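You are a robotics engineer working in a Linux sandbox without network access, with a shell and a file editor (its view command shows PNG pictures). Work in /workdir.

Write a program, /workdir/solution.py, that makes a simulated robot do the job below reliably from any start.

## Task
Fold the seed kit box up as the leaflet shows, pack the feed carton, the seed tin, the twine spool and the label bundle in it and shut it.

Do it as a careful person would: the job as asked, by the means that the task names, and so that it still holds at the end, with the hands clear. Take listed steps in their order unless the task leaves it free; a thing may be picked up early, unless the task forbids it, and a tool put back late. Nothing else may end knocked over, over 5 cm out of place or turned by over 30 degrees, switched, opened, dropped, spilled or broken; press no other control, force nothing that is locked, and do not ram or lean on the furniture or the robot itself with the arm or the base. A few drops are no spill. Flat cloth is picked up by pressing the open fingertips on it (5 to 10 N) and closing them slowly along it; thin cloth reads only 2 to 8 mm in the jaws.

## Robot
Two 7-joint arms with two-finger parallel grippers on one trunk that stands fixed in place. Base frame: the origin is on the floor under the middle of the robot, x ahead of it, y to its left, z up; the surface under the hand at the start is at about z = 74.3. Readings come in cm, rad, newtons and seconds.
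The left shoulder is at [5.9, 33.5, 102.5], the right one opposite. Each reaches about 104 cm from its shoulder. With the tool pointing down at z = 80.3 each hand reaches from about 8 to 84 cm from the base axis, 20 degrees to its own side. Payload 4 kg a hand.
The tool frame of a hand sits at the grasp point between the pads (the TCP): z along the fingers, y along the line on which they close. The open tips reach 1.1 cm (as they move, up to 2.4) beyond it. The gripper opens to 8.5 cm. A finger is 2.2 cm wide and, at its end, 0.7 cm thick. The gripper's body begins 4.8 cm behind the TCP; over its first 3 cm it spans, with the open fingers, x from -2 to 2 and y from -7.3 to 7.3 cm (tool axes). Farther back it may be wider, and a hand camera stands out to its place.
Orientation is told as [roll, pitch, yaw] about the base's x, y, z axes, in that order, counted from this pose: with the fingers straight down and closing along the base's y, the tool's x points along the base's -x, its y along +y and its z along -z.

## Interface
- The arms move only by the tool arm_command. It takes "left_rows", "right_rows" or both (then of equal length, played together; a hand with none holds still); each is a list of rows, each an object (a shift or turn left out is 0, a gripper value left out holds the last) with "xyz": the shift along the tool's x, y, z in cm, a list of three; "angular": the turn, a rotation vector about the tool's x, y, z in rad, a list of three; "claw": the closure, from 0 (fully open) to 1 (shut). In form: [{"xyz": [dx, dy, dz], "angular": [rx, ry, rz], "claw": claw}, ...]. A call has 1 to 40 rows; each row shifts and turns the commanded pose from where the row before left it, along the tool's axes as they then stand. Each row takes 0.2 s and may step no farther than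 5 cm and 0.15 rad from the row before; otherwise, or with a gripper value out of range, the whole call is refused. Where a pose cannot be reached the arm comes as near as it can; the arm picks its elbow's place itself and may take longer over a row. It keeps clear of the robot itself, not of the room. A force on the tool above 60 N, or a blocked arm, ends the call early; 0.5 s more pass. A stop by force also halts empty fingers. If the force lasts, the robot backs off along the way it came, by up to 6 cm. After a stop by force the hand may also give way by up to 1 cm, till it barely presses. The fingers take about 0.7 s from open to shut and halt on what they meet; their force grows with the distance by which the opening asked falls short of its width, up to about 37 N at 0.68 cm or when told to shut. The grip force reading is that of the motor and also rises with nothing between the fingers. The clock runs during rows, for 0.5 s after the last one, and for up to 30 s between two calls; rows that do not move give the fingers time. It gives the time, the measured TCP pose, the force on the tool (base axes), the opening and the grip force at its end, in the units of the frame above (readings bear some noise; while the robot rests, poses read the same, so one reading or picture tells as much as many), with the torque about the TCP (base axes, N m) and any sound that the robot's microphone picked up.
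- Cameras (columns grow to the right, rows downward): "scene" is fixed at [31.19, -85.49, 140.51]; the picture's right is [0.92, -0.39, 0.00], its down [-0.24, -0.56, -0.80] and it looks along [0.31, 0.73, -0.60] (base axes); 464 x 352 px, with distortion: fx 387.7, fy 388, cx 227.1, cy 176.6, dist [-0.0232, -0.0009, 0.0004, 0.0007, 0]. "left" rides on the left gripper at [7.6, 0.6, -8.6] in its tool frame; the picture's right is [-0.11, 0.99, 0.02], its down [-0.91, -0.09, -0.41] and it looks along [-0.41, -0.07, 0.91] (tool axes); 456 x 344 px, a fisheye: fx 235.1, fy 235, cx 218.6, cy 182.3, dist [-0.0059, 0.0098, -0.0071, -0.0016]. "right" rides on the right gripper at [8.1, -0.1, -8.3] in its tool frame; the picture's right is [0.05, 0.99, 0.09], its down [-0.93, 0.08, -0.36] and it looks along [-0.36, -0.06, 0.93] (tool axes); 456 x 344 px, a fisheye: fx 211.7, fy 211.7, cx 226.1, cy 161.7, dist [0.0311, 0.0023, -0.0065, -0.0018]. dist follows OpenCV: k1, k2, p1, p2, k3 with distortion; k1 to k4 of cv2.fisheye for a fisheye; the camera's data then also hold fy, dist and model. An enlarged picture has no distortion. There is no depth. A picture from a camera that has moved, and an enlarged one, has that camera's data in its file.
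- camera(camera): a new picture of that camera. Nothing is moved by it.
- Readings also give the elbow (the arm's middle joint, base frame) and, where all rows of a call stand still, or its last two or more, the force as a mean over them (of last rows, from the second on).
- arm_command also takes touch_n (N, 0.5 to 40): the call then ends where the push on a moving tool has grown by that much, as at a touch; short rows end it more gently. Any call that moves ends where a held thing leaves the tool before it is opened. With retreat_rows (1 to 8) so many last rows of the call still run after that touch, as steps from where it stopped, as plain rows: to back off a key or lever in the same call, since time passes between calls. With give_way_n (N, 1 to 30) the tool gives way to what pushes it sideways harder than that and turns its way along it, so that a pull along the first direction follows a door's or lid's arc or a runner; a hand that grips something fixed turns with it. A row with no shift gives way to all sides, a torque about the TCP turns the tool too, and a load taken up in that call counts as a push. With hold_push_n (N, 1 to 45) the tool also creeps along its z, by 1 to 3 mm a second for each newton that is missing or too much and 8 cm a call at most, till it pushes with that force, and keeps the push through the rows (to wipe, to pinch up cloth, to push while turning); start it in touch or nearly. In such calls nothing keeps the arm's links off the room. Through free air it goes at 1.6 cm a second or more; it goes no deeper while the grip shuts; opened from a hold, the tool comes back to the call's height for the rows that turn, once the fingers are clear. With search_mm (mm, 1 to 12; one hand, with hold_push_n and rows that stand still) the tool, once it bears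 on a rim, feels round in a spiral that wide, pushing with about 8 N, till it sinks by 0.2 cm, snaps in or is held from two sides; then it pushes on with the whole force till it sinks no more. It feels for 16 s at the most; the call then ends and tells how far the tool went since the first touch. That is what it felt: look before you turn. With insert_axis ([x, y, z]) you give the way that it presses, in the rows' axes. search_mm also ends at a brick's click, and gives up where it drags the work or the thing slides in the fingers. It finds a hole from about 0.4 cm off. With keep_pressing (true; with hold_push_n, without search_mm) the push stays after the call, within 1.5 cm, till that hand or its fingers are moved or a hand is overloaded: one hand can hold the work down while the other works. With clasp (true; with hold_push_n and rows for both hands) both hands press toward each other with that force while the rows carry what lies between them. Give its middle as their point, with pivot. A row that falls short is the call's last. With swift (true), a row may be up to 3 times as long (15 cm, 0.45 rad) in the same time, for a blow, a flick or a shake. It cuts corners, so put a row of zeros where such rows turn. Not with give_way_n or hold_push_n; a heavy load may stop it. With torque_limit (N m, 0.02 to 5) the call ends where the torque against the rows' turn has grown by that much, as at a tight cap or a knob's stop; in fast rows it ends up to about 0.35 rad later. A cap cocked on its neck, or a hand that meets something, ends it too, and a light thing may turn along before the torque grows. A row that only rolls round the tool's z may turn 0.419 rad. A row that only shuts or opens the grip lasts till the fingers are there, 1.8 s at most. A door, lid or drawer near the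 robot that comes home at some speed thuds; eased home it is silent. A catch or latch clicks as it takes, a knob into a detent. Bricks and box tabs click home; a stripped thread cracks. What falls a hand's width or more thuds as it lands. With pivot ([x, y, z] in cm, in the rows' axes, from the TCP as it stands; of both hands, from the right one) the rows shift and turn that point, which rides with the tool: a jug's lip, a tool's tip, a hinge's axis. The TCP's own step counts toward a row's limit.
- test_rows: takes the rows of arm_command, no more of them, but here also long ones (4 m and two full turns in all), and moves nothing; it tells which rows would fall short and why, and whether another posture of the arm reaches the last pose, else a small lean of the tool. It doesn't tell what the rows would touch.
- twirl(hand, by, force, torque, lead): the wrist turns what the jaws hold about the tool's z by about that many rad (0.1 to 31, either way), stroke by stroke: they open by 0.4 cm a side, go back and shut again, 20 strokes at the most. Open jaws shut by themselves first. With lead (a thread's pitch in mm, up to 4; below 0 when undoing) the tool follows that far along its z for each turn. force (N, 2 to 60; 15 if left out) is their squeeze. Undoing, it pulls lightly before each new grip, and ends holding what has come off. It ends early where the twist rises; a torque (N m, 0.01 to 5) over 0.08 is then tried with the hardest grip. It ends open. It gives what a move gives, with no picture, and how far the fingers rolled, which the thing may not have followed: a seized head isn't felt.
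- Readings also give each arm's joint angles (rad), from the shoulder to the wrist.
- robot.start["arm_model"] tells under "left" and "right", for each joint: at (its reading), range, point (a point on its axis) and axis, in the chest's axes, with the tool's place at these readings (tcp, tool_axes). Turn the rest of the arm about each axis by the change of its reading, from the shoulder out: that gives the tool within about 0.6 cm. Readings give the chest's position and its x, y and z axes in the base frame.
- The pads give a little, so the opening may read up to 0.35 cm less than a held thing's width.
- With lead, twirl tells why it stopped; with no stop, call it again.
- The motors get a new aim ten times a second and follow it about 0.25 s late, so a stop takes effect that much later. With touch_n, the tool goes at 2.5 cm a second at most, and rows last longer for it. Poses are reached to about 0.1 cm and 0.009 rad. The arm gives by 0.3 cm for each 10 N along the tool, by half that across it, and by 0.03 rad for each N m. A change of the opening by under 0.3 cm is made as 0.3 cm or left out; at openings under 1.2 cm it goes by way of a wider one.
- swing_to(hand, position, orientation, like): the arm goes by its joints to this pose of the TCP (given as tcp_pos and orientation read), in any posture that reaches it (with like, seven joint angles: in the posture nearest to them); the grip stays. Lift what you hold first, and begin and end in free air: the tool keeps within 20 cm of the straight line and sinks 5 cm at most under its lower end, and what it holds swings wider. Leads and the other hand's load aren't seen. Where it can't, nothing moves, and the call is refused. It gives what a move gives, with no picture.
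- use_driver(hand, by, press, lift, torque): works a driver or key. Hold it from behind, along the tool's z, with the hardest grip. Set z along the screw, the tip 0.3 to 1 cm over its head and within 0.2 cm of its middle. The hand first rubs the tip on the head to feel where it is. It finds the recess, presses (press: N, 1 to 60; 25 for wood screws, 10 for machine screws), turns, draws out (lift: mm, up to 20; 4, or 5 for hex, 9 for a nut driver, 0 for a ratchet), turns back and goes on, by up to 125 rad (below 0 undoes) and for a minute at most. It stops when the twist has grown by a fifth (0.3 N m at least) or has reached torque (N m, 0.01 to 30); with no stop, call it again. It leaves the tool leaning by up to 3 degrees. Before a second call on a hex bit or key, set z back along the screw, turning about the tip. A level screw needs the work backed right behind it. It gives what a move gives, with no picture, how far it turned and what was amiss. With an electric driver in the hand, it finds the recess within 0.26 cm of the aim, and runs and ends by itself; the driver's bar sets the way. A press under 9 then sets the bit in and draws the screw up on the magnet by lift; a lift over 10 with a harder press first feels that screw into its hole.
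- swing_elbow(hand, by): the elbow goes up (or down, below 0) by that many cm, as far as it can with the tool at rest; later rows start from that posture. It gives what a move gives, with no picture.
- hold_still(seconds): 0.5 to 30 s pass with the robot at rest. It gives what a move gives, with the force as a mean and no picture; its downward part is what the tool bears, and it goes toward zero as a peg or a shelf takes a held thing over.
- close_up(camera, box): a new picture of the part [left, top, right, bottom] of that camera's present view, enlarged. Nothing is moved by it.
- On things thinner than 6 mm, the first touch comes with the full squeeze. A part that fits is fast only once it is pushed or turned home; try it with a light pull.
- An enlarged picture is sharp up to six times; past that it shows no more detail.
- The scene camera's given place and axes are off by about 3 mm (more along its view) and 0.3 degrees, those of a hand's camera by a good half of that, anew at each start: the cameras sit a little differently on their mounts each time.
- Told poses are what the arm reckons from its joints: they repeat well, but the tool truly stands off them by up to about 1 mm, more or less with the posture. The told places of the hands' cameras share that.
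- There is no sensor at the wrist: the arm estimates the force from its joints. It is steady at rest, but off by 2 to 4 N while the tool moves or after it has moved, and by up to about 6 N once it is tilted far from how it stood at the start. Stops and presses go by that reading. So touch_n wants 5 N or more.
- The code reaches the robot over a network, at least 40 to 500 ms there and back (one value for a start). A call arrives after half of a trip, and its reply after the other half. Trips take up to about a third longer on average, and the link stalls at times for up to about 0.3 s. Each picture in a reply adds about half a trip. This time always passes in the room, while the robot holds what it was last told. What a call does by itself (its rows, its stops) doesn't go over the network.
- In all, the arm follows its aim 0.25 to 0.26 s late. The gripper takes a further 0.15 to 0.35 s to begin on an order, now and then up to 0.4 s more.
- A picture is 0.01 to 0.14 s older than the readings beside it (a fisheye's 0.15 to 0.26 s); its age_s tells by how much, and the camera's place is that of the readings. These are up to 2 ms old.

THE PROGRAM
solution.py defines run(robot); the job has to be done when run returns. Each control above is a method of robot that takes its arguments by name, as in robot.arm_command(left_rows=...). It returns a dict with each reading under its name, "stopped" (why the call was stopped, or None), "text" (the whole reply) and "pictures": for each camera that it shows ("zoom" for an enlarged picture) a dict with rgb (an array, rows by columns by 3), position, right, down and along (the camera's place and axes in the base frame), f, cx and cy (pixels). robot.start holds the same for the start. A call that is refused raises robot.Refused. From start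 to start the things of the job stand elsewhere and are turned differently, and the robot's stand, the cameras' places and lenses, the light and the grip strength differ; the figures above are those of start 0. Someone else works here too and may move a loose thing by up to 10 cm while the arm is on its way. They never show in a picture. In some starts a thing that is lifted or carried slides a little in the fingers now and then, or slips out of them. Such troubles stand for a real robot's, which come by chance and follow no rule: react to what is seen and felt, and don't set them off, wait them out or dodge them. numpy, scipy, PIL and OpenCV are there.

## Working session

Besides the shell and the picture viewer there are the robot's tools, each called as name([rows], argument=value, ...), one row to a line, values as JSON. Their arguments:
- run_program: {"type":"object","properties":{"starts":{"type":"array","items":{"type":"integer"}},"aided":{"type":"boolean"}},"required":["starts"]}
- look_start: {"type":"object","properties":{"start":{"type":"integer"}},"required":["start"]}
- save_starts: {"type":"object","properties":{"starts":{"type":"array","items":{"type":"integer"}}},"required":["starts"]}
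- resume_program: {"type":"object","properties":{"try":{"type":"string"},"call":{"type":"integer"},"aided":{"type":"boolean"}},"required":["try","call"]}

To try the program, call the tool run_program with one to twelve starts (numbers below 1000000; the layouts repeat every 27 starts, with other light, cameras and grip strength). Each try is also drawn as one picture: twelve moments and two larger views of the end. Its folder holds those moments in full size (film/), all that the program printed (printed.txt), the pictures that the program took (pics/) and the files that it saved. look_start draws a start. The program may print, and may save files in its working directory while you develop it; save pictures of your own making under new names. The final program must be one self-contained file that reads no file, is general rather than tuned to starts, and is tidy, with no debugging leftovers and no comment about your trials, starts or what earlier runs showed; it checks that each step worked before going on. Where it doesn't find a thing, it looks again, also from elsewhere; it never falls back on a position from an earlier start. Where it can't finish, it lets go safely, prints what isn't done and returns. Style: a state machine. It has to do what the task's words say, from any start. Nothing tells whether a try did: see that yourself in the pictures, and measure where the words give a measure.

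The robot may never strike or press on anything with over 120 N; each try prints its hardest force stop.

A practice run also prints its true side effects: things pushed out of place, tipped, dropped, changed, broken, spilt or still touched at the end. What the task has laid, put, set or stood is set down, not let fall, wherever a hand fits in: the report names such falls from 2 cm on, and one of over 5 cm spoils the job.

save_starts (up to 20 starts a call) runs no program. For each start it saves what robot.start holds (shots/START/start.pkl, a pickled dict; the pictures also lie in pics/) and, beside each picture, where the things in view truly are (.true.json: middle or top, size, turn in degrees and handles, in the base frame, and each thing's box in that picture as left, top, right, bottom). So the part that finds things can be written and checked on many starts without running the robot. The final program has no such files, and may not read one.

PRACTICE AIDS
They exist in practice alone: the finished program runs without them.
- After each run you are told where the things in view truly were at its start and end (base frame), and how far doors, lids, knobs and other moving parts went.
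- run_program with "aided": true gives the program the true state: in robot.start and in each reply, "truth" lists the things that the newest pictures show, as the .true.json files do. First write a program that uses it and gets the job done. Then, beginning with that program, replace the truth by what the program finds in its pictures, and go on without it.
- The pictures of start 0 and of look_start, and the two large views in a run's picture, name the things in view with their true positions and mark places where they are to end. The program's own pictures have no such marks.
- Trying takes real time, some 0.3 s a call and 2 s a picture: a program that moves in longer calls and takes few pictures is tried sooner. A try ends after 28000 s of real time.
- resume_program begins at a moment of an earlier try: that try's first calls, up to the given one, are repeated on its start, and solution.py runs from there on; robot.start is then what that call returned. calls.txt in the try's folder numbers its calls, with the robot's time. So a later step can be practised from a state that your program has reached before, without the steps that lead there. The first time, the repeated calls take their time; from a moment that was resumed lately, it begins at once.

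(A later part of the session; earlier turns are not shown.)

run_program(starts=[20,21,22,23,24,25,26], aided=false)

```text
start 20: the program ran to its end; ended at 906 s after 348 calls; force stops 0; side effects: none; picture: runs/061_start20/film.png
truly, at the start (base frame, cm): seed kit box middle [41.9, -0.1, 74.2], turned 159.0 degrees; feed carton middle [45.5, -44.9, 75.0], turned -174.0 degrees; seed kit box inside top [41.9, -0.3, 74.3], turned 159.0 degrees; seed tin middle [67.2, 27.5, 74.9], turned -127.0 degrees; twine spool middle [41.7, 50.9, 75.1], turned 97.0 degrees; label bundle middle [56.7, -40.7, 74.9], turned 144.0 degrees; seed kit box inner wall middle [48.0, 15.5, 74.2], turned to -0.0 degrees (shut 90.0, open 0.0); seed kit box wall top middle [47.0, 12.7, 74.2], turned to -0.0 degrees (shut 90.0, open 0.0); seed kit box front wall middle [45.9, 9.9, 74.2], turned to -0.0 degrees (shut 90.0, open 0.0); seed kit box right front ear middle [34.4, 14.4, 74.2], turned to -0.0 degrees (shut 90.0, open 0.0); seed kit box left back ear middle [49.4, -14.6, 74.2], turned to 0.0 degrees (shut 90.0, open 0.0); seed kit box left lid wing middle [44.5, -24.2, 74.2], turned to 0.0 degrees (shut 90.0, open 0.0); seed kit box left front ear middle [57.3, 5.4, 74.2], turned to -0.0 degrees (shut 90.0, open 0.0); gold coleus nursery pot middle [65.4, 45.2, 80.2], turned 168.0 degrees; seed kit box left side middle [53.4, -4.6, 74.2], turned to 0.0 degrees (shut 90.0, open 0.0); seed kit box back wall middle [38.0, -10.2, 74.2], turned to -0.0 degrees (shut 90.0, open 0.0)
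truly, at the end (base frame, cm): seed kit box inside top [41.1, 3.2, 74.3], turned 180.0 degrees; seed kit box wall top middle [41.1, 11.2, 79.5], turned to 86.0 degrees (shut 90.0, open 0.0); seed kit box lid middle [41.1, 2.9, 79.5], turned to 90.2 degrees (shut 90.0, open 0.0); seed kit box lid flap middle [41.1, 10.5, 77.4], turned to 89.8 degrees (shut 90.0, open 0.0); seed kit box inner wall middle [41.1, 10.9, 76.9], turned to 93.2 degrees (shut 90.0, open 0.0); seed kit box front wall middle [41.1, 11.6, 76.9], turned to 89.5 degrees (shut 90.0, open 0.0); seed kit box left front ear middle [47.8, 11.2, 76.9], turned to 89.6 degrees (shut 90.0, open 0.0); seed kit box right lid wing middle [31.8, 3.2, 77.5], turned to 89.2 degrees (shut 90.0, open 0.0); seed kit box left lid wing middle [50.3, 3.2, 77.5], turned to 89.3 degrees (shut 90.0, open 0.0); seed kit box right side middle [31.4, 3.4, 76.9], turned to 89.2 degrees (shut 90.0, open 0.0); seed kit box left side middle [50.7, 3.4, 76.9], turned to 89.2 degrees (shut 90.0, open 0.0); seed kit box back wall middle [41.0, -4.8, 76.9], turned to 89.5 degrees (shut 90.0, open 0.0)
truly, parts that move: seed kit box inner wall turns from 90 (shut) to 0 (open) degrees: -0 at the start, -0 to 108.9 on the way, 93.2 at the end; seed kit box wall top turns from 90 (shut) to 0 (open) degrees: -0 at the start, -0 to 98.2 on the way, 86 at the end; seed kit box front wall turns from 90 (shut) to 0 (open) degrees: -0 at the start, -0 to 90.6 on the way, 89.5 at the end; seed kit box right front ear turns from 90 (shut) to 0 (open) degrees: -0 at the start, -0.5 to 140.2 on the way, 89.6 at the end; seed kit box left back ear turns from 90 (shut) to 0 (open) degrees: 0 at the start, -11.7 to 152 on the way, 89.6 at the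 end; seed kit box left lid wing turns from 90 (shut) to 0 (open) degrees: 0 at the start, 0 to 150.2 on the way, 89.3 at the end; seed kit box left front ear turns from 90 (shut) to 0 (open) degrees: -0 at the start, -11.5 to 140.5 on the way, 89.6 at the end; seed kit box left side turns from 90 (shut) to 0 (open) degrees: 0 at the start, 0 to 141.7 on the way, 89.2 at the end
Trying to pack the things: the fingers have missed the twine spool.
The box is folded, packed and shut.

start 21: the program ran to its end; ended at 971 s after 355 calls; force stops 0; side effects: none; picture: runs/061_start21/film.png
truly, at the start (base frame, cm): seed kit box middle [45.7, 10.9, 73.8], turned 161.0 degrees; feed carton middle [31.1, -23.9, 74.5], turned -104.0 degrees; seed kit box inside top [45.6, 10.7, 73.9], turned 161.0 degrees; seed tin middle [71.5, 22.1, 74.6], turned 106.0 degrees; twine spool middle [43.9, -31.7, 74.6], turned -22.0 degrees; label bundle middle [38.2, 37.2, 74.4], turned -30.0 degrees; seed kit box inner wall middle [51.1, 26.8, 73.8], turned to -0.0 degrees (shut 90.0, open 0.0); seed kit box wall top middle [50.1, 24.0, 73.8], turned to -0.0 degrees (shut 90.0, open 0.0); seed kit box front wall middle [49.2, 21.2, 73.8], turned to -0.0 degrees (shut 90.0, open 0.0); seed kit box left lid wing middle [49.3, -13.0, 73.8], turned to 0.0 degrees (shut 90.0, open 0.0); seed kit box left front ear middle [60.8, 17.1, 73.8], turned to -0.0 degrees (shut 90.0, open 0.0); seed kit box left back ear middle [53.8, -3.3, 73.8], turned to 0.0 degrees (shut 90.0, open 0.0); seed kit box lid middle [38.8, -9.1, 73.8], turned to 0.0 degrees (shut 90.0, open 0.0); seed kit box right front ear middle [37.5, 25.1, 73.8], turned to -0.0 degrees (shut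 90.0, open 0.0); seed kit box lid flap middle [35.6, -18.4, 73.8], turned to 0.0 degrees (shut 90.0, open 0.0); seed kit box left side middle [57.3, 6.9, 73.8], turned to 0.0 degrees (shut 90.0, open 0.0)
truly, at the end (base frame, cm): seed kit box inside top [41.0, 3.4, 73.9], turned 180.0 degrees; seed kit box wall top middle [41.0, 11.4, 79.1], turned to 85.5 degrees (shut 90.0, open 0.0); seed kit box lid middle [41.0, 2.9, 79.1], turned to 91.6 degrees (shut 90.0, open 0.0); seed kit box lid flap middle [41.0, 10.6, 76.9], turned to 88.2 degrees (shut 90.0, open 0.0); seed kit box inner wall middle [41.0, 11.0, 76.5], turned to 93.7 degrees (shut 90.0, open 0.0); seed kit box front wall middle [41.0, 11.7, 76.4], turned to 89.5 degrees (shut 90.0, open 0.0); seed kit box right lid wing middle [31.8, 3.2, 77.0], turned to 89.6 degrees (shut 90.0, open 0.0); seed kit box left lid wing middle [50.3, 3.2, 77.0], turned to 89.5 degrees (shut 90.0, open 0.0); seed kit box right side middle [31.4, 3.6, 76.4], turned to 89.2 degrees (shut 90.0, open 0.0); seed kit box left side middle [50.7, 3.6, 76.4], turned to 89.2 degrees (shut 90.0, open 0.0); seed kit box back wall middle [41.0, -4.7, 76.4], turned to 88.2 degrees (shut 90.0, open 0.0); leaflet middle [79.1, -8.5, 86.9], turned -91.0 degrees
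truly, parts that move: seed kit box inner wall turns from 90 (shut) to 0 (open) degrees: -0 at the start, -0 to 108.6 on the way, 93.7 at the end; seed kit box wall top turns from 90 (shut) to 0 (open) degrees: -0 at the start, -0 to 97.9 on the way, 85.5 at the end; seed kit box front wall turns from 90 (shut) to 0 (open) degrees: -0 at the start, -0 to 90.6 on the way, 89.5 at the end; seed kit box left lid wing turns from 90 (shut) to 0 (open) degrees: 0 at the start, -0.4 to 150.5 on the way, 89.5 at the end; seed kit box left front ear turns from 90 (shut) to 0 (open) degrees: -0 at the start, -19.9 to 140 on the way, 89.6 at the end; seed kit box left back ear turns from 90 (shut) to 0 (open) degrees: 0 at the start, -20.1 to 151.8 on the way, 89.5 at the end; seed kit box lid turns from 90 (shut) to 0 (open) degrees: 0 at the start, -1.9 to 91.6 on the way, 91.6 at the end; seed kit box right front ear turns from 90 (shut) to 0 (open) degrees: -0 at the start, -1.1 to 140.5 on the way, 89.6 at the end
The box is folded, packed and shut.

start 22: the program ran to its end; ended at 839 s after 333 calls; force stops 0; side effects: none; picture: runs/061_start22/film.png
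truly, at the start (base frame, cm): seed kit box middle [44.7, 7.4, 74.4], turned 180.0 degrees; feed carton middle [44.4, 40.8, 75.3], turned -148.0 degrees; seed kit box inside top [44.7, 7.2, 74.6], turned 180.0 degrees; seed tin middle [60.3, 29.6, 75.2], turned 174.0 degrees; twine spool middle [42.6, -37.7, 75.2], turned -121.0 degrees; label bundle middle [62.9, -32.2, 75.2], turned -107.0 degrees; seed kit box left lid wing middle [55.8, -14.1, 74.4], turned to 0.0 degrees (shut 90.0, open 0.0); seed kit box lid middle [44.5, -13.7, 74.4], turned to 0.0 degrees (shut 90.0, open 0.0); seed kit box lid flap middle [44.5, -23.6, 74.4], turned to 0.0 degrees (shut 90.0, open 0.0); seed kit box left back ear middle [56.9, -3.4, 74.4], turned to 0.0 degrees (shut 90.0, open 0.0); seed kit box back wall middle [44.6, -3.4, 74.4], turned to -0.0 degrees (shut 90.0, open 0.0); seed kit box wall top middle [44.7, 21.2, 74.4], turned to -0.0 degrees (shut 90.0, open 0.0); seed kit box inner wall middle [44.7, 24.2, 74.4], turned to -0.0 degrees (shut 90.0, open 0.0); seed kit box front wall middle [44.7, 18.2, 74.4], turned to -0.0 degrees (shut 90.0, open 0.0); seed kit box left front ear middle [57.0, 18.1, 74.4], turned to -0.0 degrees (shut 90.0, open 0.0); seed kit box right lid wing middle [33.3, -14.0, 74.4], turned to 0.0 degrees (shut 90.0, open 0.0)
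truly, at the end (base frame, cm): seed kit box inside top [43.8, 3.3, 74.6], turned 179.0 degrees; seed kit box wall top middle [43.9, 11.4, 79.8], turned to 85.9 degrees (shut 90.0, open 0.0); seed kit box lid flap middle [43.9, 10.5, 77.8], turned to 88.3 degrees (shut 90.0, open 0.0); seed kit box lid middle [43.8, 2.8, 79.9], turned to 91.3 degrees (shut 90.0, open 0.0); seed kit box inner wall middle [43.9, 11.0, 77.2], turned to 93.3 degrees (shut 90.0, open 0.0); seed kit box front wall middle [43.9, 11.7, 77.1], turned to 89.5 degrees (shut 90.0, open 0.0); seed kit box left lid wing middle [53.0, 3.1, 77.9], turned to 89.3 degrees (shut 90.0, open 0.0); seed kit box right lid wing middle [34.6, 3.2, 77.9], turned to 89.8 degrees (shut 90.0, open 0.0); seed kit box left side middle [53.5, 3.4, 77.1], turned to 89.2 degrees (shut 90.0, open 0.0); seed kit box right side middle [34.1, 3.6, 77.1], turned to 89.2 degrees (shut 90.0, open 0.0); seed kit box back wall middle [43.7, -4.8, 77.1], turned to 87.5 degrees (shut 90.0, open 0.0); leaflet middle [84.7, -12.2, 87.6], turned -84.0 degrees
truly, parts that move: seed kit box left lid wing turns from 90 (shut) to 0 (open) degrees: 0 at the start, 0 to 150.2 on the way, 89.3 at the end; seed kit box lid turns from 90 (shut) to 0 (open) degrees: 0 at the start, -4.2 to 91.3 on the way, 91.3 at the end; seed kit box lid flap turns from 90 (shut) to 0 (open) degrees: 0 at the start, -34.6 to 107.6 on the way, 88.3 at the end; seed kit box left back ear turns from 90 (shut) to 0 (open) degrees: 0 at the start, -19.9 to 152.1 on the way, 89.7 at the end; seed kit box back wall turns from 90 (shut) to 0 (open) degrees: -0 at the start, -2.4 to 90.5 on the way, 87.5 at the end; seed kit box wall top turns from 90 (shut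) to 0 (open) degrees: -0 at the start, -0 to 98 on the way, 85.9 at the end; seed kit box inner wall turns from 90 (shut) to 0 (open) degrees: -0 at the start, -0 to 108.3 on the way, 93.3 at the end; seed kit box front wall turns from 90 (shut) to 0 (open) degrees: -0 at the start, -0 to 90.6 on the way, 89.5 at the end
The box is folded, packed and shut.

start 23: the program ran to its end; ended at 920 s after 372 calls; force stops 0; side effects: none; picture: runs/061_start23/film.png
truly, at the start (base frame, cm): seed kit box middle [46.5, 8.2, 74.9], turned -170.0 degrees; feed carton middle [50.2, 47.9, 75.9], turned -50.0 degrees; seed kit box inside top [46.5, 8.1, 75.1], turned -170.0 degrees; seed tin middle [37.5, 42.7, 75.7], turned -98.0 degrees; twine spool middle [32.2, -26.8, 75.7], turned 148.0 degrees; label bundle middle [48.2, -34.2, 75.7], turned -25.0 degrees; seed kit box back wall middle [48.4, -2.4, 74.9], turned to -0.0 degrees (shut 90.0, open 0.0); seed kit box lid middle [50.2, -12.6, 74.9], turned to 0.0 degrees (shut 90.0, open 0.0); seed kit box right back ear middle [36.2, -4.5, 74.9], turned to 0.0 degrees (shut 90.0, open 0.0); seed kit box right lid wing middle [39.2, -14.9, 74.9], turned to 0.0 degrees (shut 90.0, open 0.0); seed kit box inner wall middle [43.5, 24.7, 74.9], turned to -0.0 degrees (shut 90.0, open 0.0); seed kit box left front ear middle [56.7, 21.0, 74.9], turned to -0.0 degrees (shut 90.0, open 0.0); seed kit box wall top middle [44.0, 21.8, 74.9], turned to -0.0 degrees (shut 90.0, open 0.0); seed kit box front wall middle [44.5, 18.9, 74.9], turned to -0.0 degrees (shut 90.0, open 0.0); seed kit box left back ear middle [60.5, -0.2, 74.9], turned to 0.0 degrees (shut 90.0, open 0.0); seed kit box left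 lid wing middle [61.3, -10.9, 74.9], turned to 0.0 degrees (shut 90.0, open 0.0)
truly, at the end (base frame, cm): seed kit box inside top [41.1, 3.6, 75.1], turned 180.0 degrees; seed kit box wall top middle [41.1, 11.6, 80.3], turned to 86.0 degrees (shut 90.0, open 0.0); seed kit box lid middle [41.1, 3.1, 80.4], turned to 90.6 degrees (shut 90.0, open 0.0); seed kit box lid flap middle [41.1, 10.8, 78.3], turned to 89.2 degrees (shut 90.0, open 0.0); seed kit box inner wall middle [41.1, 11.3, 77.7], turned to 93.2 degrees (shut 90.0, open 0.0); seed kit box front wall middle [41.1, 12.0, 77.6], turned to 89.5 degrees (shut 90.0, open 0.0); seed kit box right lid wing middle [31.8, 3.5, 78.3], turned to 89.7 degrees (shut 90.0, open 0.0); seed kit box left lid wing middle [50.3, 3.5, 78.3], turned to 89.6 degrees (shut 90.0, open 0.0); seed kit box right side middle [31.4, 3.8, 77.6], turned to 89.2 degrees (shut 90.0, open 0.0); seed kit box left side middle [50.7, 3.8, 77.6], turned to 89.2 degrees (shut 90.0, open 0.0); seed kit box back wall middle [41.0, -4.4, 77.6], turned to 88.4 degrees (shut 90.0, open 0.0); leaflet middle [81.3, 5.5, 88.1], turned -104.0 degrees
truly, parts that move: seed kit box back wall turns from 90 (shut) to 0 (open) degrees: -0 at the start, -2.4 to 90.5 on the way, 88.4 at the end; seed kit box lid turns from 90 (shut) to 0 (open) degrees: 0 at the start, -1.3 to 90.6 on the way, 90.6 at the end; seed kit box right back ear turns from 90 (shut) to 0 (open) degrees: 0 at the start, -0.1 to 152 on the way, 89.6 at the end; seed kit box right lid wing turns from 90 (shut) to 0 (open) degrees: 0 at the start, -0.1 to 150.8 on the way, 89.7 at the end; seed kit box inner wall turns from 90 (shut) to 0 (open) degrees: -0 at the start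, -0 to 108.5 on the way, 93.2 at the end; seed kit box left front ear turns from 90 (shut) to 0 (open) degrees: -0 at the start, -14.5 to 140 on the way, 89.6 at the end; seed kit box wall top turns from 90 (shut) to 0 (open) degrees: -0 at the start, -0 to 97.8 on the way, 86 at the end; seed kit box front wall turns from 90 (shut) to 0 (open) degrees: -0 at the start, -0 to 90.6 on the way, 89.5 at the end
Trying to draw the blank to the table's edge: the blank has not come along.
The box is folded, packed and shut.

start 24: the program ran to its end; ended at 1054 s after 384 calls; force stops 0; side effects: none; picture: runs/061_start24/film.png
truly, at the start (base frame, cm): seed kit box middle [56.6, 10.8, 73.9], turned -168.0 degrees; feed carton middle [48.0, 42.8, 74.8], turned 171.0 degrees; seed kit box inside top [56.6, 10.6, 74.0], turned -168.0 degrees; seed tin middle [60.3, 36.1, 74.7], turned -109.0 degrees; twine spool middle [76.6, -16.6, 74.7], turned -64.0 degrees; label bundle middle [71.0, -28.0, 74.5], turned 179.0 degrees; seed kit box inner wall middle [53.0, 27.2, 73.9], turned to -0.0 degrees (shut 90.0, open 0.0); seed kit box wall top middle [53.6, 24.3, 73.9], turned to -0.0 degrees (shut 90.0, open 0.0); seed kit box front wall middle [54.3, 21.4, 73.9], turned to -0.0 degrees (shut 90.0, open 0.0); seed kit box left front ear middle [66.3, 24.0, 73.9], turned to -0.0 degrees (shut 90.0, open 0.0); seed kit box right front ear middle [42.3, 18.7, 73.9], turned to -0.0 degrees (shut 90.0, open 0.0); seed kit box right lid wing middle [50.2, -12.6, 73.9], turned to 0.0 degrees (shut 90.0, open 0.0); seed kit box right back ear middle [46.9, -2.3, 73.9], turned to 0.0 degrees (shut 90.0, open 0.0); gold coleus nursery pot middle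 [55.7, 61.9, 79.8], turned 111.0 degrees; seed kit box lid middle [61.1, -9.8, 73.9], turned to 0.0 degrees (shut 90.0, open 0.0); seed kit box back wall middle [58.9, 0.2, 73.9], turned to -0.0 degrees (shut 90.0, open 0.0)
truly, at the end (base frame, cm): seed kit box inside top [49.7, 3.3, 74.0], turned -180.0 degrees; seed kit box wall top middle [49.7, 11.3, 79.2], turned to 86.3 degrees (shut 90.0, open 0.0); seed kit box lid middle [49.7, 2.9, 79.2], turned to 91.1 degrees (shut 90.0, open 0.0); seed kit box lid flap middle [49.7, 10.6, 77.0], turned to 88.9 degrees (shut 90.0, open 0.0); seed kit box inner wall middle [49.7, 11.0, 76.6], turned to 92.9 degrees (shut 90.0, open 0.0); seed kit box front wall middle [49.7, 11.7, 76.5], turned to 89.5 degrees (shut 90.0, open 0.0); seed kit box right lid wing middle [40.5, 3.2, 77.1], turned to 89.0 degrees (shut 90.0, open 0.0); seed kit box left lid wing middle [59.0, 3.2, 77.1], turned to 88.6 degrees (shut 90.0, open 0.0); seed kit box right side middle [40.0, 3.5, 76.5], turned to 89.2 degrees (shut 90.0, open 0.0); seed kit box left side middle [59.4, 3.5, 76.5], turned to 89.2 degrees (shut 90.0, open 0.0); seed kit box back wall middle [49.7, -4.7, 76.5], turned to 88.9 degrees (shut 90.0, open 0.0)
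truly, parts that move: seed kit box inner wall turns from 90 (shut) to 0 (open) degrees: -0 at the start, -0 to 109.1 on the way, 92.9 at the end; seed kit box wall top turns from 90 (shut) to 0 (open) degrees: -0 at the start, -0 to 97.6 on the way, 86.3 at the end; seed kit box front wall turns from 90 (shut) to 0 (open) degrees: -0 at the start, -0 to 90.6 on the way, 89.5 at the end; seed kit box left front ear turns from 90 (shut) to 0 (open) degrees: -0 at the start, -5 to 140 on the way, 89.6 at the end; seed kit box right front ear turns from 90 (shut) to 0 (open) degrees: -0 at the start, -0.9 to 140 on the way, 89.6 at the end; seed kit box right lid wing turns from 90 (shut) to 0 (open) degrees: 0 at the start, -0.4 to 149.7 on the way, 89 at the end; seed kit box right back ear turns from 90 (shut) to 0 (open) degrees: 0 at the start, -0.1 to 152.5 on the way, 89.5 at the end; seed kit box lid turns from 90 (shut) to 0 (open) degrees: 0 at the start, -2.5 to 91.1 on the way, 91.1 at the end
Trying to draw the blank to the table's edge: the blank has not come along.
The box is folded, packed and shut.

start 25: the program ran to its end; ended at 897 s after 355 calls; force stops 0; side effects: none; picture: runs/061_start25/film.png
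truly, at the start (base frame, cm): seed kit box middle [57.7, 5.2, 73.6], turned 172.0 degrees; feed carton middle [46.7, 38.7, 74.6], turned -33.0 degrees; seed kit box inside top [57.7, 5.0, 73.8], turned 172.0 degrees; seed tin middle [58.3, 47.5, 74.4], turned 78.0 degrees; twine spool middle [43.9, -38.7, 74.5], turned 42.0 degrees; label bundle middle [58.3, -36.7, 74.4], turned 133.0 degrees; seed kit box lid middle [54.9, -15.8, 73.6], turned to 0.0 degrees (shut 90.0, open 0.0); seed kit box right lid wing middle [43.7, -14.6, 73.6], turned to 0.0 degrees (shut 90.0, open 0.0); seed kit box lid flap middle [53.6, -25.5, 73.6], turned to 0.0 degrees (shut 90.0, open 0.0); seed kit box back wall middle [56.3, -5.6, 73.6], turned to -0.0 degrees (shut 90.0, open 0.0); seed kit box left lid wing middle [66.0, -17.6, 73.6], turned to 0.0 degrees (shut 90.0, open 0.0); seed kit box right back ear middle [44.1, -3.9, 73.6], turned to 0.0 degrees (shut 90.0, open 0.0); seed kit box left back ear middle [68.5, -7.2, 73.6], turned to 0.0 degrees (shut 90.0, open 0.0); seed kit box right front ear middle [47.0, 17.5, 73.6], turned to -0.0 degrees (shut 90.0, open 0.0); seed kit box inner wall middle [60.0, 21.8, 73.6], turned to -0.0 degrees (shut 90.0, open 0.0); seed kit box right side middle [45.5, 6.8, 73.6], turned to 0.0 degrees (shut 90.0, open 0.0)
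truly, at the end (base frame, cm): seed kit box inside top [47.5, 3.3, 73.8], turned -180.0 degrees; seed kit box wall top middle [47.5, 11.3, 79.0], turned to 86.4 degrees (shut 90.0, open 0.0); seed kit box lid middle [47.5, 2.8, 79.0], turned to 92.0 degrees (shut 90.0, open 0.0); seed kit box lid flap middle [47.5, 10.5, 76.8], turned to 87.6 degrees (shut 90.0, open 0.0); seed kit box inner wall middle [47.5, 11.0, 76.4], turned to 92.8 degrees (shut 90.0, open 0.0); seed kit box front wall middle [47.5, 11.7, 76.3], turned to 89.5 degrees (shut 90.0, open 0.0); seed kit box left front ear middle [54.2, 11.3, 76.3], turned to 89.6 degrees (shut 90.0, open 0.0); seed kit box right lid wing middle [38.3, 3.1, 76.9], turned to 89.4 degrees (shut 90.0, open 0.0); seed kit box left lid wing middle [56.7, 3.1, 76.9], turned to 88.8 degrees (shut 90.0, open 0.0); seed kit box right side middle [37.8, 3.5, 76.3], turned to 89.2 degrees (shut 90.0, open 0.0); seed kit box left side middle [57.2, 3.5, 76.3], turned to 89.2 degrees (shut 90.0, open 0.0); seed kit box back wall middle [47.5, -4.8, 76.3], turned to 87.6 degrees (shut 90.0, open 0.0); leaflet middle [82.9, 1.0, 86.8], turned -94.0 degrees
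truly, parts that move: seed kit box lid turns from 90 (shut) to 0 (open) degrees: 0 at the start, -2.3 to 92 on the way, 92 at the end; seed kit box right lid wing turns from 90 (shut) to 0 (open) degrees: 0 at the start, -0.6 to 150.4 on the way, 89.4 at the end; seed kit box lid flap turns from 90 (shut) to 0 (open) degrees: 0 at the start, -25.4 to 104.3 on the way, 87.6 at the end; seed kit box back wall turns from 90 (shut) to 0 (open) degrees: -0 at the start, -2.4 to 90.5 on the way, 87.6 at the end; seed kit box left lid wing turns from 90 (shut) to 0 (open) degrees: 0 at the start, -0.1 to 149.4 on the way, 88.8 at the end; seed kit box right back ear turns from 90 (shut) to 0 (open) degrees: 0 at the start, 0 to 152.3 on the way, 89.9 at the end; seed kit box left back ear turns from 90 (shut) to 0 (open) degrees: 0 at the start, -10.4 to 151.8 on the way, 89.6 at the end; seed kit box right front ear turns from 90 (shut) to 0 (open) degrees: -0 at the start, -1 to 140 on the way, 89.6 at the end
Trying to pack the things: the seed tin has been moved.
The box is folded, packed and shut.

start 26: the program ran to its end; ended at 974 s after 375 calls; force stops 0; side effects: none; picture: runs/061_start26/film.png
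truly, at the start (base frame, cm): seed kit box middle [39.4, 9.1, 74.2], turned 166.0 degrees; feed carton middle [46.6, 47.1, 75.1], turned -84.0 degrees; seed kit box inside top [39.4, 8.9, 74.4], turned 166.0 degrees; seed tin middle [31.3, -31.3, 75.0], turned -51.0 degrees; twine spool middle [33.8, 41.4, 75.0], turned 170.0 degrees; label bundle middle [50.0, -17.3, 75.0], turned -102.0 degrees; seed kit box back wall middle [36.8, -1.5, 74.2], turned to -0.0 degrees (shut 90.0, open 0.0); seed kit box lid middle [34.4, -11.5, 74.2], turned to 0.0 degrees (shut 90.0, open 0.0); seed kit box inner wall middle [43.4, 25.3, 74.2], turned to -0.0 degrees (shut 90.0, open 0.0); seed kit box wall top middle [42.7, 22.5, 74.2], turned to -0.0 degrees (shut 90.0, open 0.0); seed kit box left back ear middle [48.8, -4.3, 74.2], turned to 0.0 degrees (shut 90.0, open 0.0); seed kit box left lid wing middle [45.3, -14.5, 74.2], turned to 0.0 degrees (shut 90.0, open 0.0); seed kit box right back ear middle [24.9, 1.5, 74.2], turned to 0.0 degrees (shut 90.0, open 0.0); seed kit box front wall middle [42.0, 19.6, 74.2], turned to -0.0 degrees (shut 90.0, open 0.0); seed kit box right lid wing middle [23.4, -9.1, 74.2], turned to 0.0 degrees (shut 90.0, open 0.0); seed kit box left side middle [51.4, 6.1, 74.2], turned to 0.0 degrees (shut 90.0, open 0.0)
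truly, at the end (base frame, cm): seed kit box inside top [40.9, 3.3, 74.4], turned 180.0 degrees; seed kit box wall top middle [40.9, 11.3, 79.5], turned to 85.9 degrees (shut 90.0, open 0.0); seed kit box lid middle [40.9, 2.8, 79.5], turned to 91.8 degrees (shut 90.0, open 0.0); seed kit box lid flap middle [40.9, 10.5, 77.2], turned to 88.1 degrees (shut 90.0, open 0.0); seed kit box inner wall middle [40.9, 10.9, 77.0], turned to 93.3 degrees (shut 90.0, open 0.0); seed kit box front wall middle [40.9, 11.6, 76.9], turned to 89.5 degrees (shut 90.0, open 0.0); seed kit box left lid wing middle [50.1, 3.1, 77.4], turned to 89.1 degrees (shut 90.0, open 0.0); seed kit box right lid wing middle [31.7, 3.1, 77.4], turned to 89.3 degrees (shut 90.0, open 0.0); seed kit box left side middle [50.6, 3.4, 76.9], turned to 89.3 degrees (shut 90.0, open 0.0); seed kit box right side middle [31.2, 3.5, 76.9], turned to 89.3 degrees (shut 90.0, open 0.0); seed kit box back wall middle [40.9, -4.8, 76.9], turned to 88.4 degrees (shut 90.0, open 0.0); leaflet middle [73.1, 24.3, 87.3], turned -83.0 degrees
truly, parts that move: seed kit box back wall turns from 90 (shut) to 0 (open) degrees: -0 at the start, -2.4 to 90.5 on the way, 88.4 at the end; seed kit box lid turns from 90 (shut) to 0 (open) degrees: 0 at the start, -1.1 to 91.8 on the way, 91.8 at the end; seed kit box inner wall turns from 90 (shut) to 0 (open) degrees: -0 at the start, -0 to 108.6 on the way, 93.3 at the end; seed kit box wall top turns from 90 (shut) to 0 (open) degrees: -0 at the start, -0 to 98 on the way, 85.9 at the end; seed kit box left back ear turns from 90 (shut) to 0 (open) degrees: 0 at the start, -18.7 to 152.2 on the way, 89.7 at the end; seed kit box left lid wing turns from 90 (shut)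 to 0 (open) degrees: 0 at the start, -0.1 to 149.8 on the way, 89.1 at the end; seed kit box right back ear turns from 90 (shut) to 0 (open) degrees: 0 at the start, 0 to 152.3 on the way, 89.5 at the end; seed kit box front wall turns from 90 (shut) to 0 (open) degrees: -0 at the start, -0.1 to 90.6 on the way, 89.5 at the end
Trying to pack the things: the fingers have missed the label bundle.
The box is folded, packed and shut.
```

```bash
cd /workdir && ls && cmp solution.py bak/061/solution_final.py && echo same && ls runs | tail -12 && ls runs/061_start20 runs/061_start20/pics | head -120 && cat mont.py
```

```text
bak
build.py
core.py
d.sh
dev_collect.py
dry.py
e2.py
e3.py
e4.py
e5.py
e6.py
e7.py
e8.py
elb.py
exp.py
fk.py
fs.sh
g.py
hook.py
ik.py
kin.py
lay.py
lib.py
mont.py
p.sh
pics
pk.py
rect.py
runs
shots
solution.py
src
start0
steps.py
steps_043.py
sub.py
t.py
t1.py
t10.py
t11.py
t12.py
t2.py
t3.py
t4.py
t5.py
t6.py
t7.py
t8.py
t9.py
top.py
tv.py
v
vv.py
same
059_start8
060_start12
060_start32
060_start46
060_start8
061_start20
061_start21
061_start22
061_start23
061_start24
061_start25
061_start26
runs/061_start20:
calls.txt
film
film.png
pics
printed.txt
solution.py

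runs/061_start20/pics:
000_left.json
000_left.png
000_right.json
000_right.png
000_scene.json
000_scene.png
001_left.json
001_left.png
002_right.json
002_right.png
008_left.json
008_left.png
009_right.json
009_right.png
011_left.json
011_left.png
012_right.json
012_right.png
019_left.json
019_left.png
020_right.json
020_right.png
023_left.json
023_left.png
024_right.json
024_right.png
042_left.json
042_left.png
044_right.json
044_right.png
067_left.json
067_left.png
068_right.json
068_right.png
099_left.json
099_left.png
100_right.json
100_right.png
127_left.json
127_left.png
128_right.json
128_right.png
154_left.json
154_left.png
155_right.json
155_right.png
184_left.json
184_left.png
185_right.json
185_right.png
194_left.json
194_left.png
195_right.json
195_right.png
213_left.json
213_left.png
214_right.json
214_right.png
243_left.json
243_left.png
244_right.json
244_right.png
265_left.json
265_left.png
266_right.json
266_right.png
271_right.json
271_right.png
273_right.json
273_right.png
285_right.json
285_right.png
288_left.json
288_left.png
289_right.json
289_right.png
294_left.json
294_left.png
297_left.json
297_left.png
306_left.json
306_left.png
309_left.json
309_left.png
310_right.json
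310_right.png
316_left.json
316_left.png
318_left.json
318_left.png
332_left.json
332_left.png
333_right.json
333_right.png
338_left.json
338_left.png
341_left.json
341_left.png
343_left.json
343_left.png
353_left.json
353_left.png
356_left.json
356_left.png
357_right.json
357_right.png
362_right.json
362_right.png
364_right.json
364_right.png
375_right.json
import sys,glob
from PIL import Image,ImageDraw
# usage: mont.py out cols scale files...
out,cols,sc=sys.argv[1],int(sys.argv[2]),float(sys.argv[3]); fs=sys.argv[4:]
w,h=int(464*sc),int(352*sc)
W=Image.new('RGB',(w*cols,h*((len(fs)+cols-1)//cols)))
for i,f in enumerate(fs):
    im=Image.open(f).convert('RGB'); k=min(w/im.width,h/im.height); im=im.resize((int(im.width*k),int(im.height*k)),Image.LANCZOS)
    ImageDraw.Draw(im).text((3,3),f.split('/')[-1],fill=(255,0,0))
    W.paste(im,((i%cols)*w,(i//cols)*h))
W.save(out)
```

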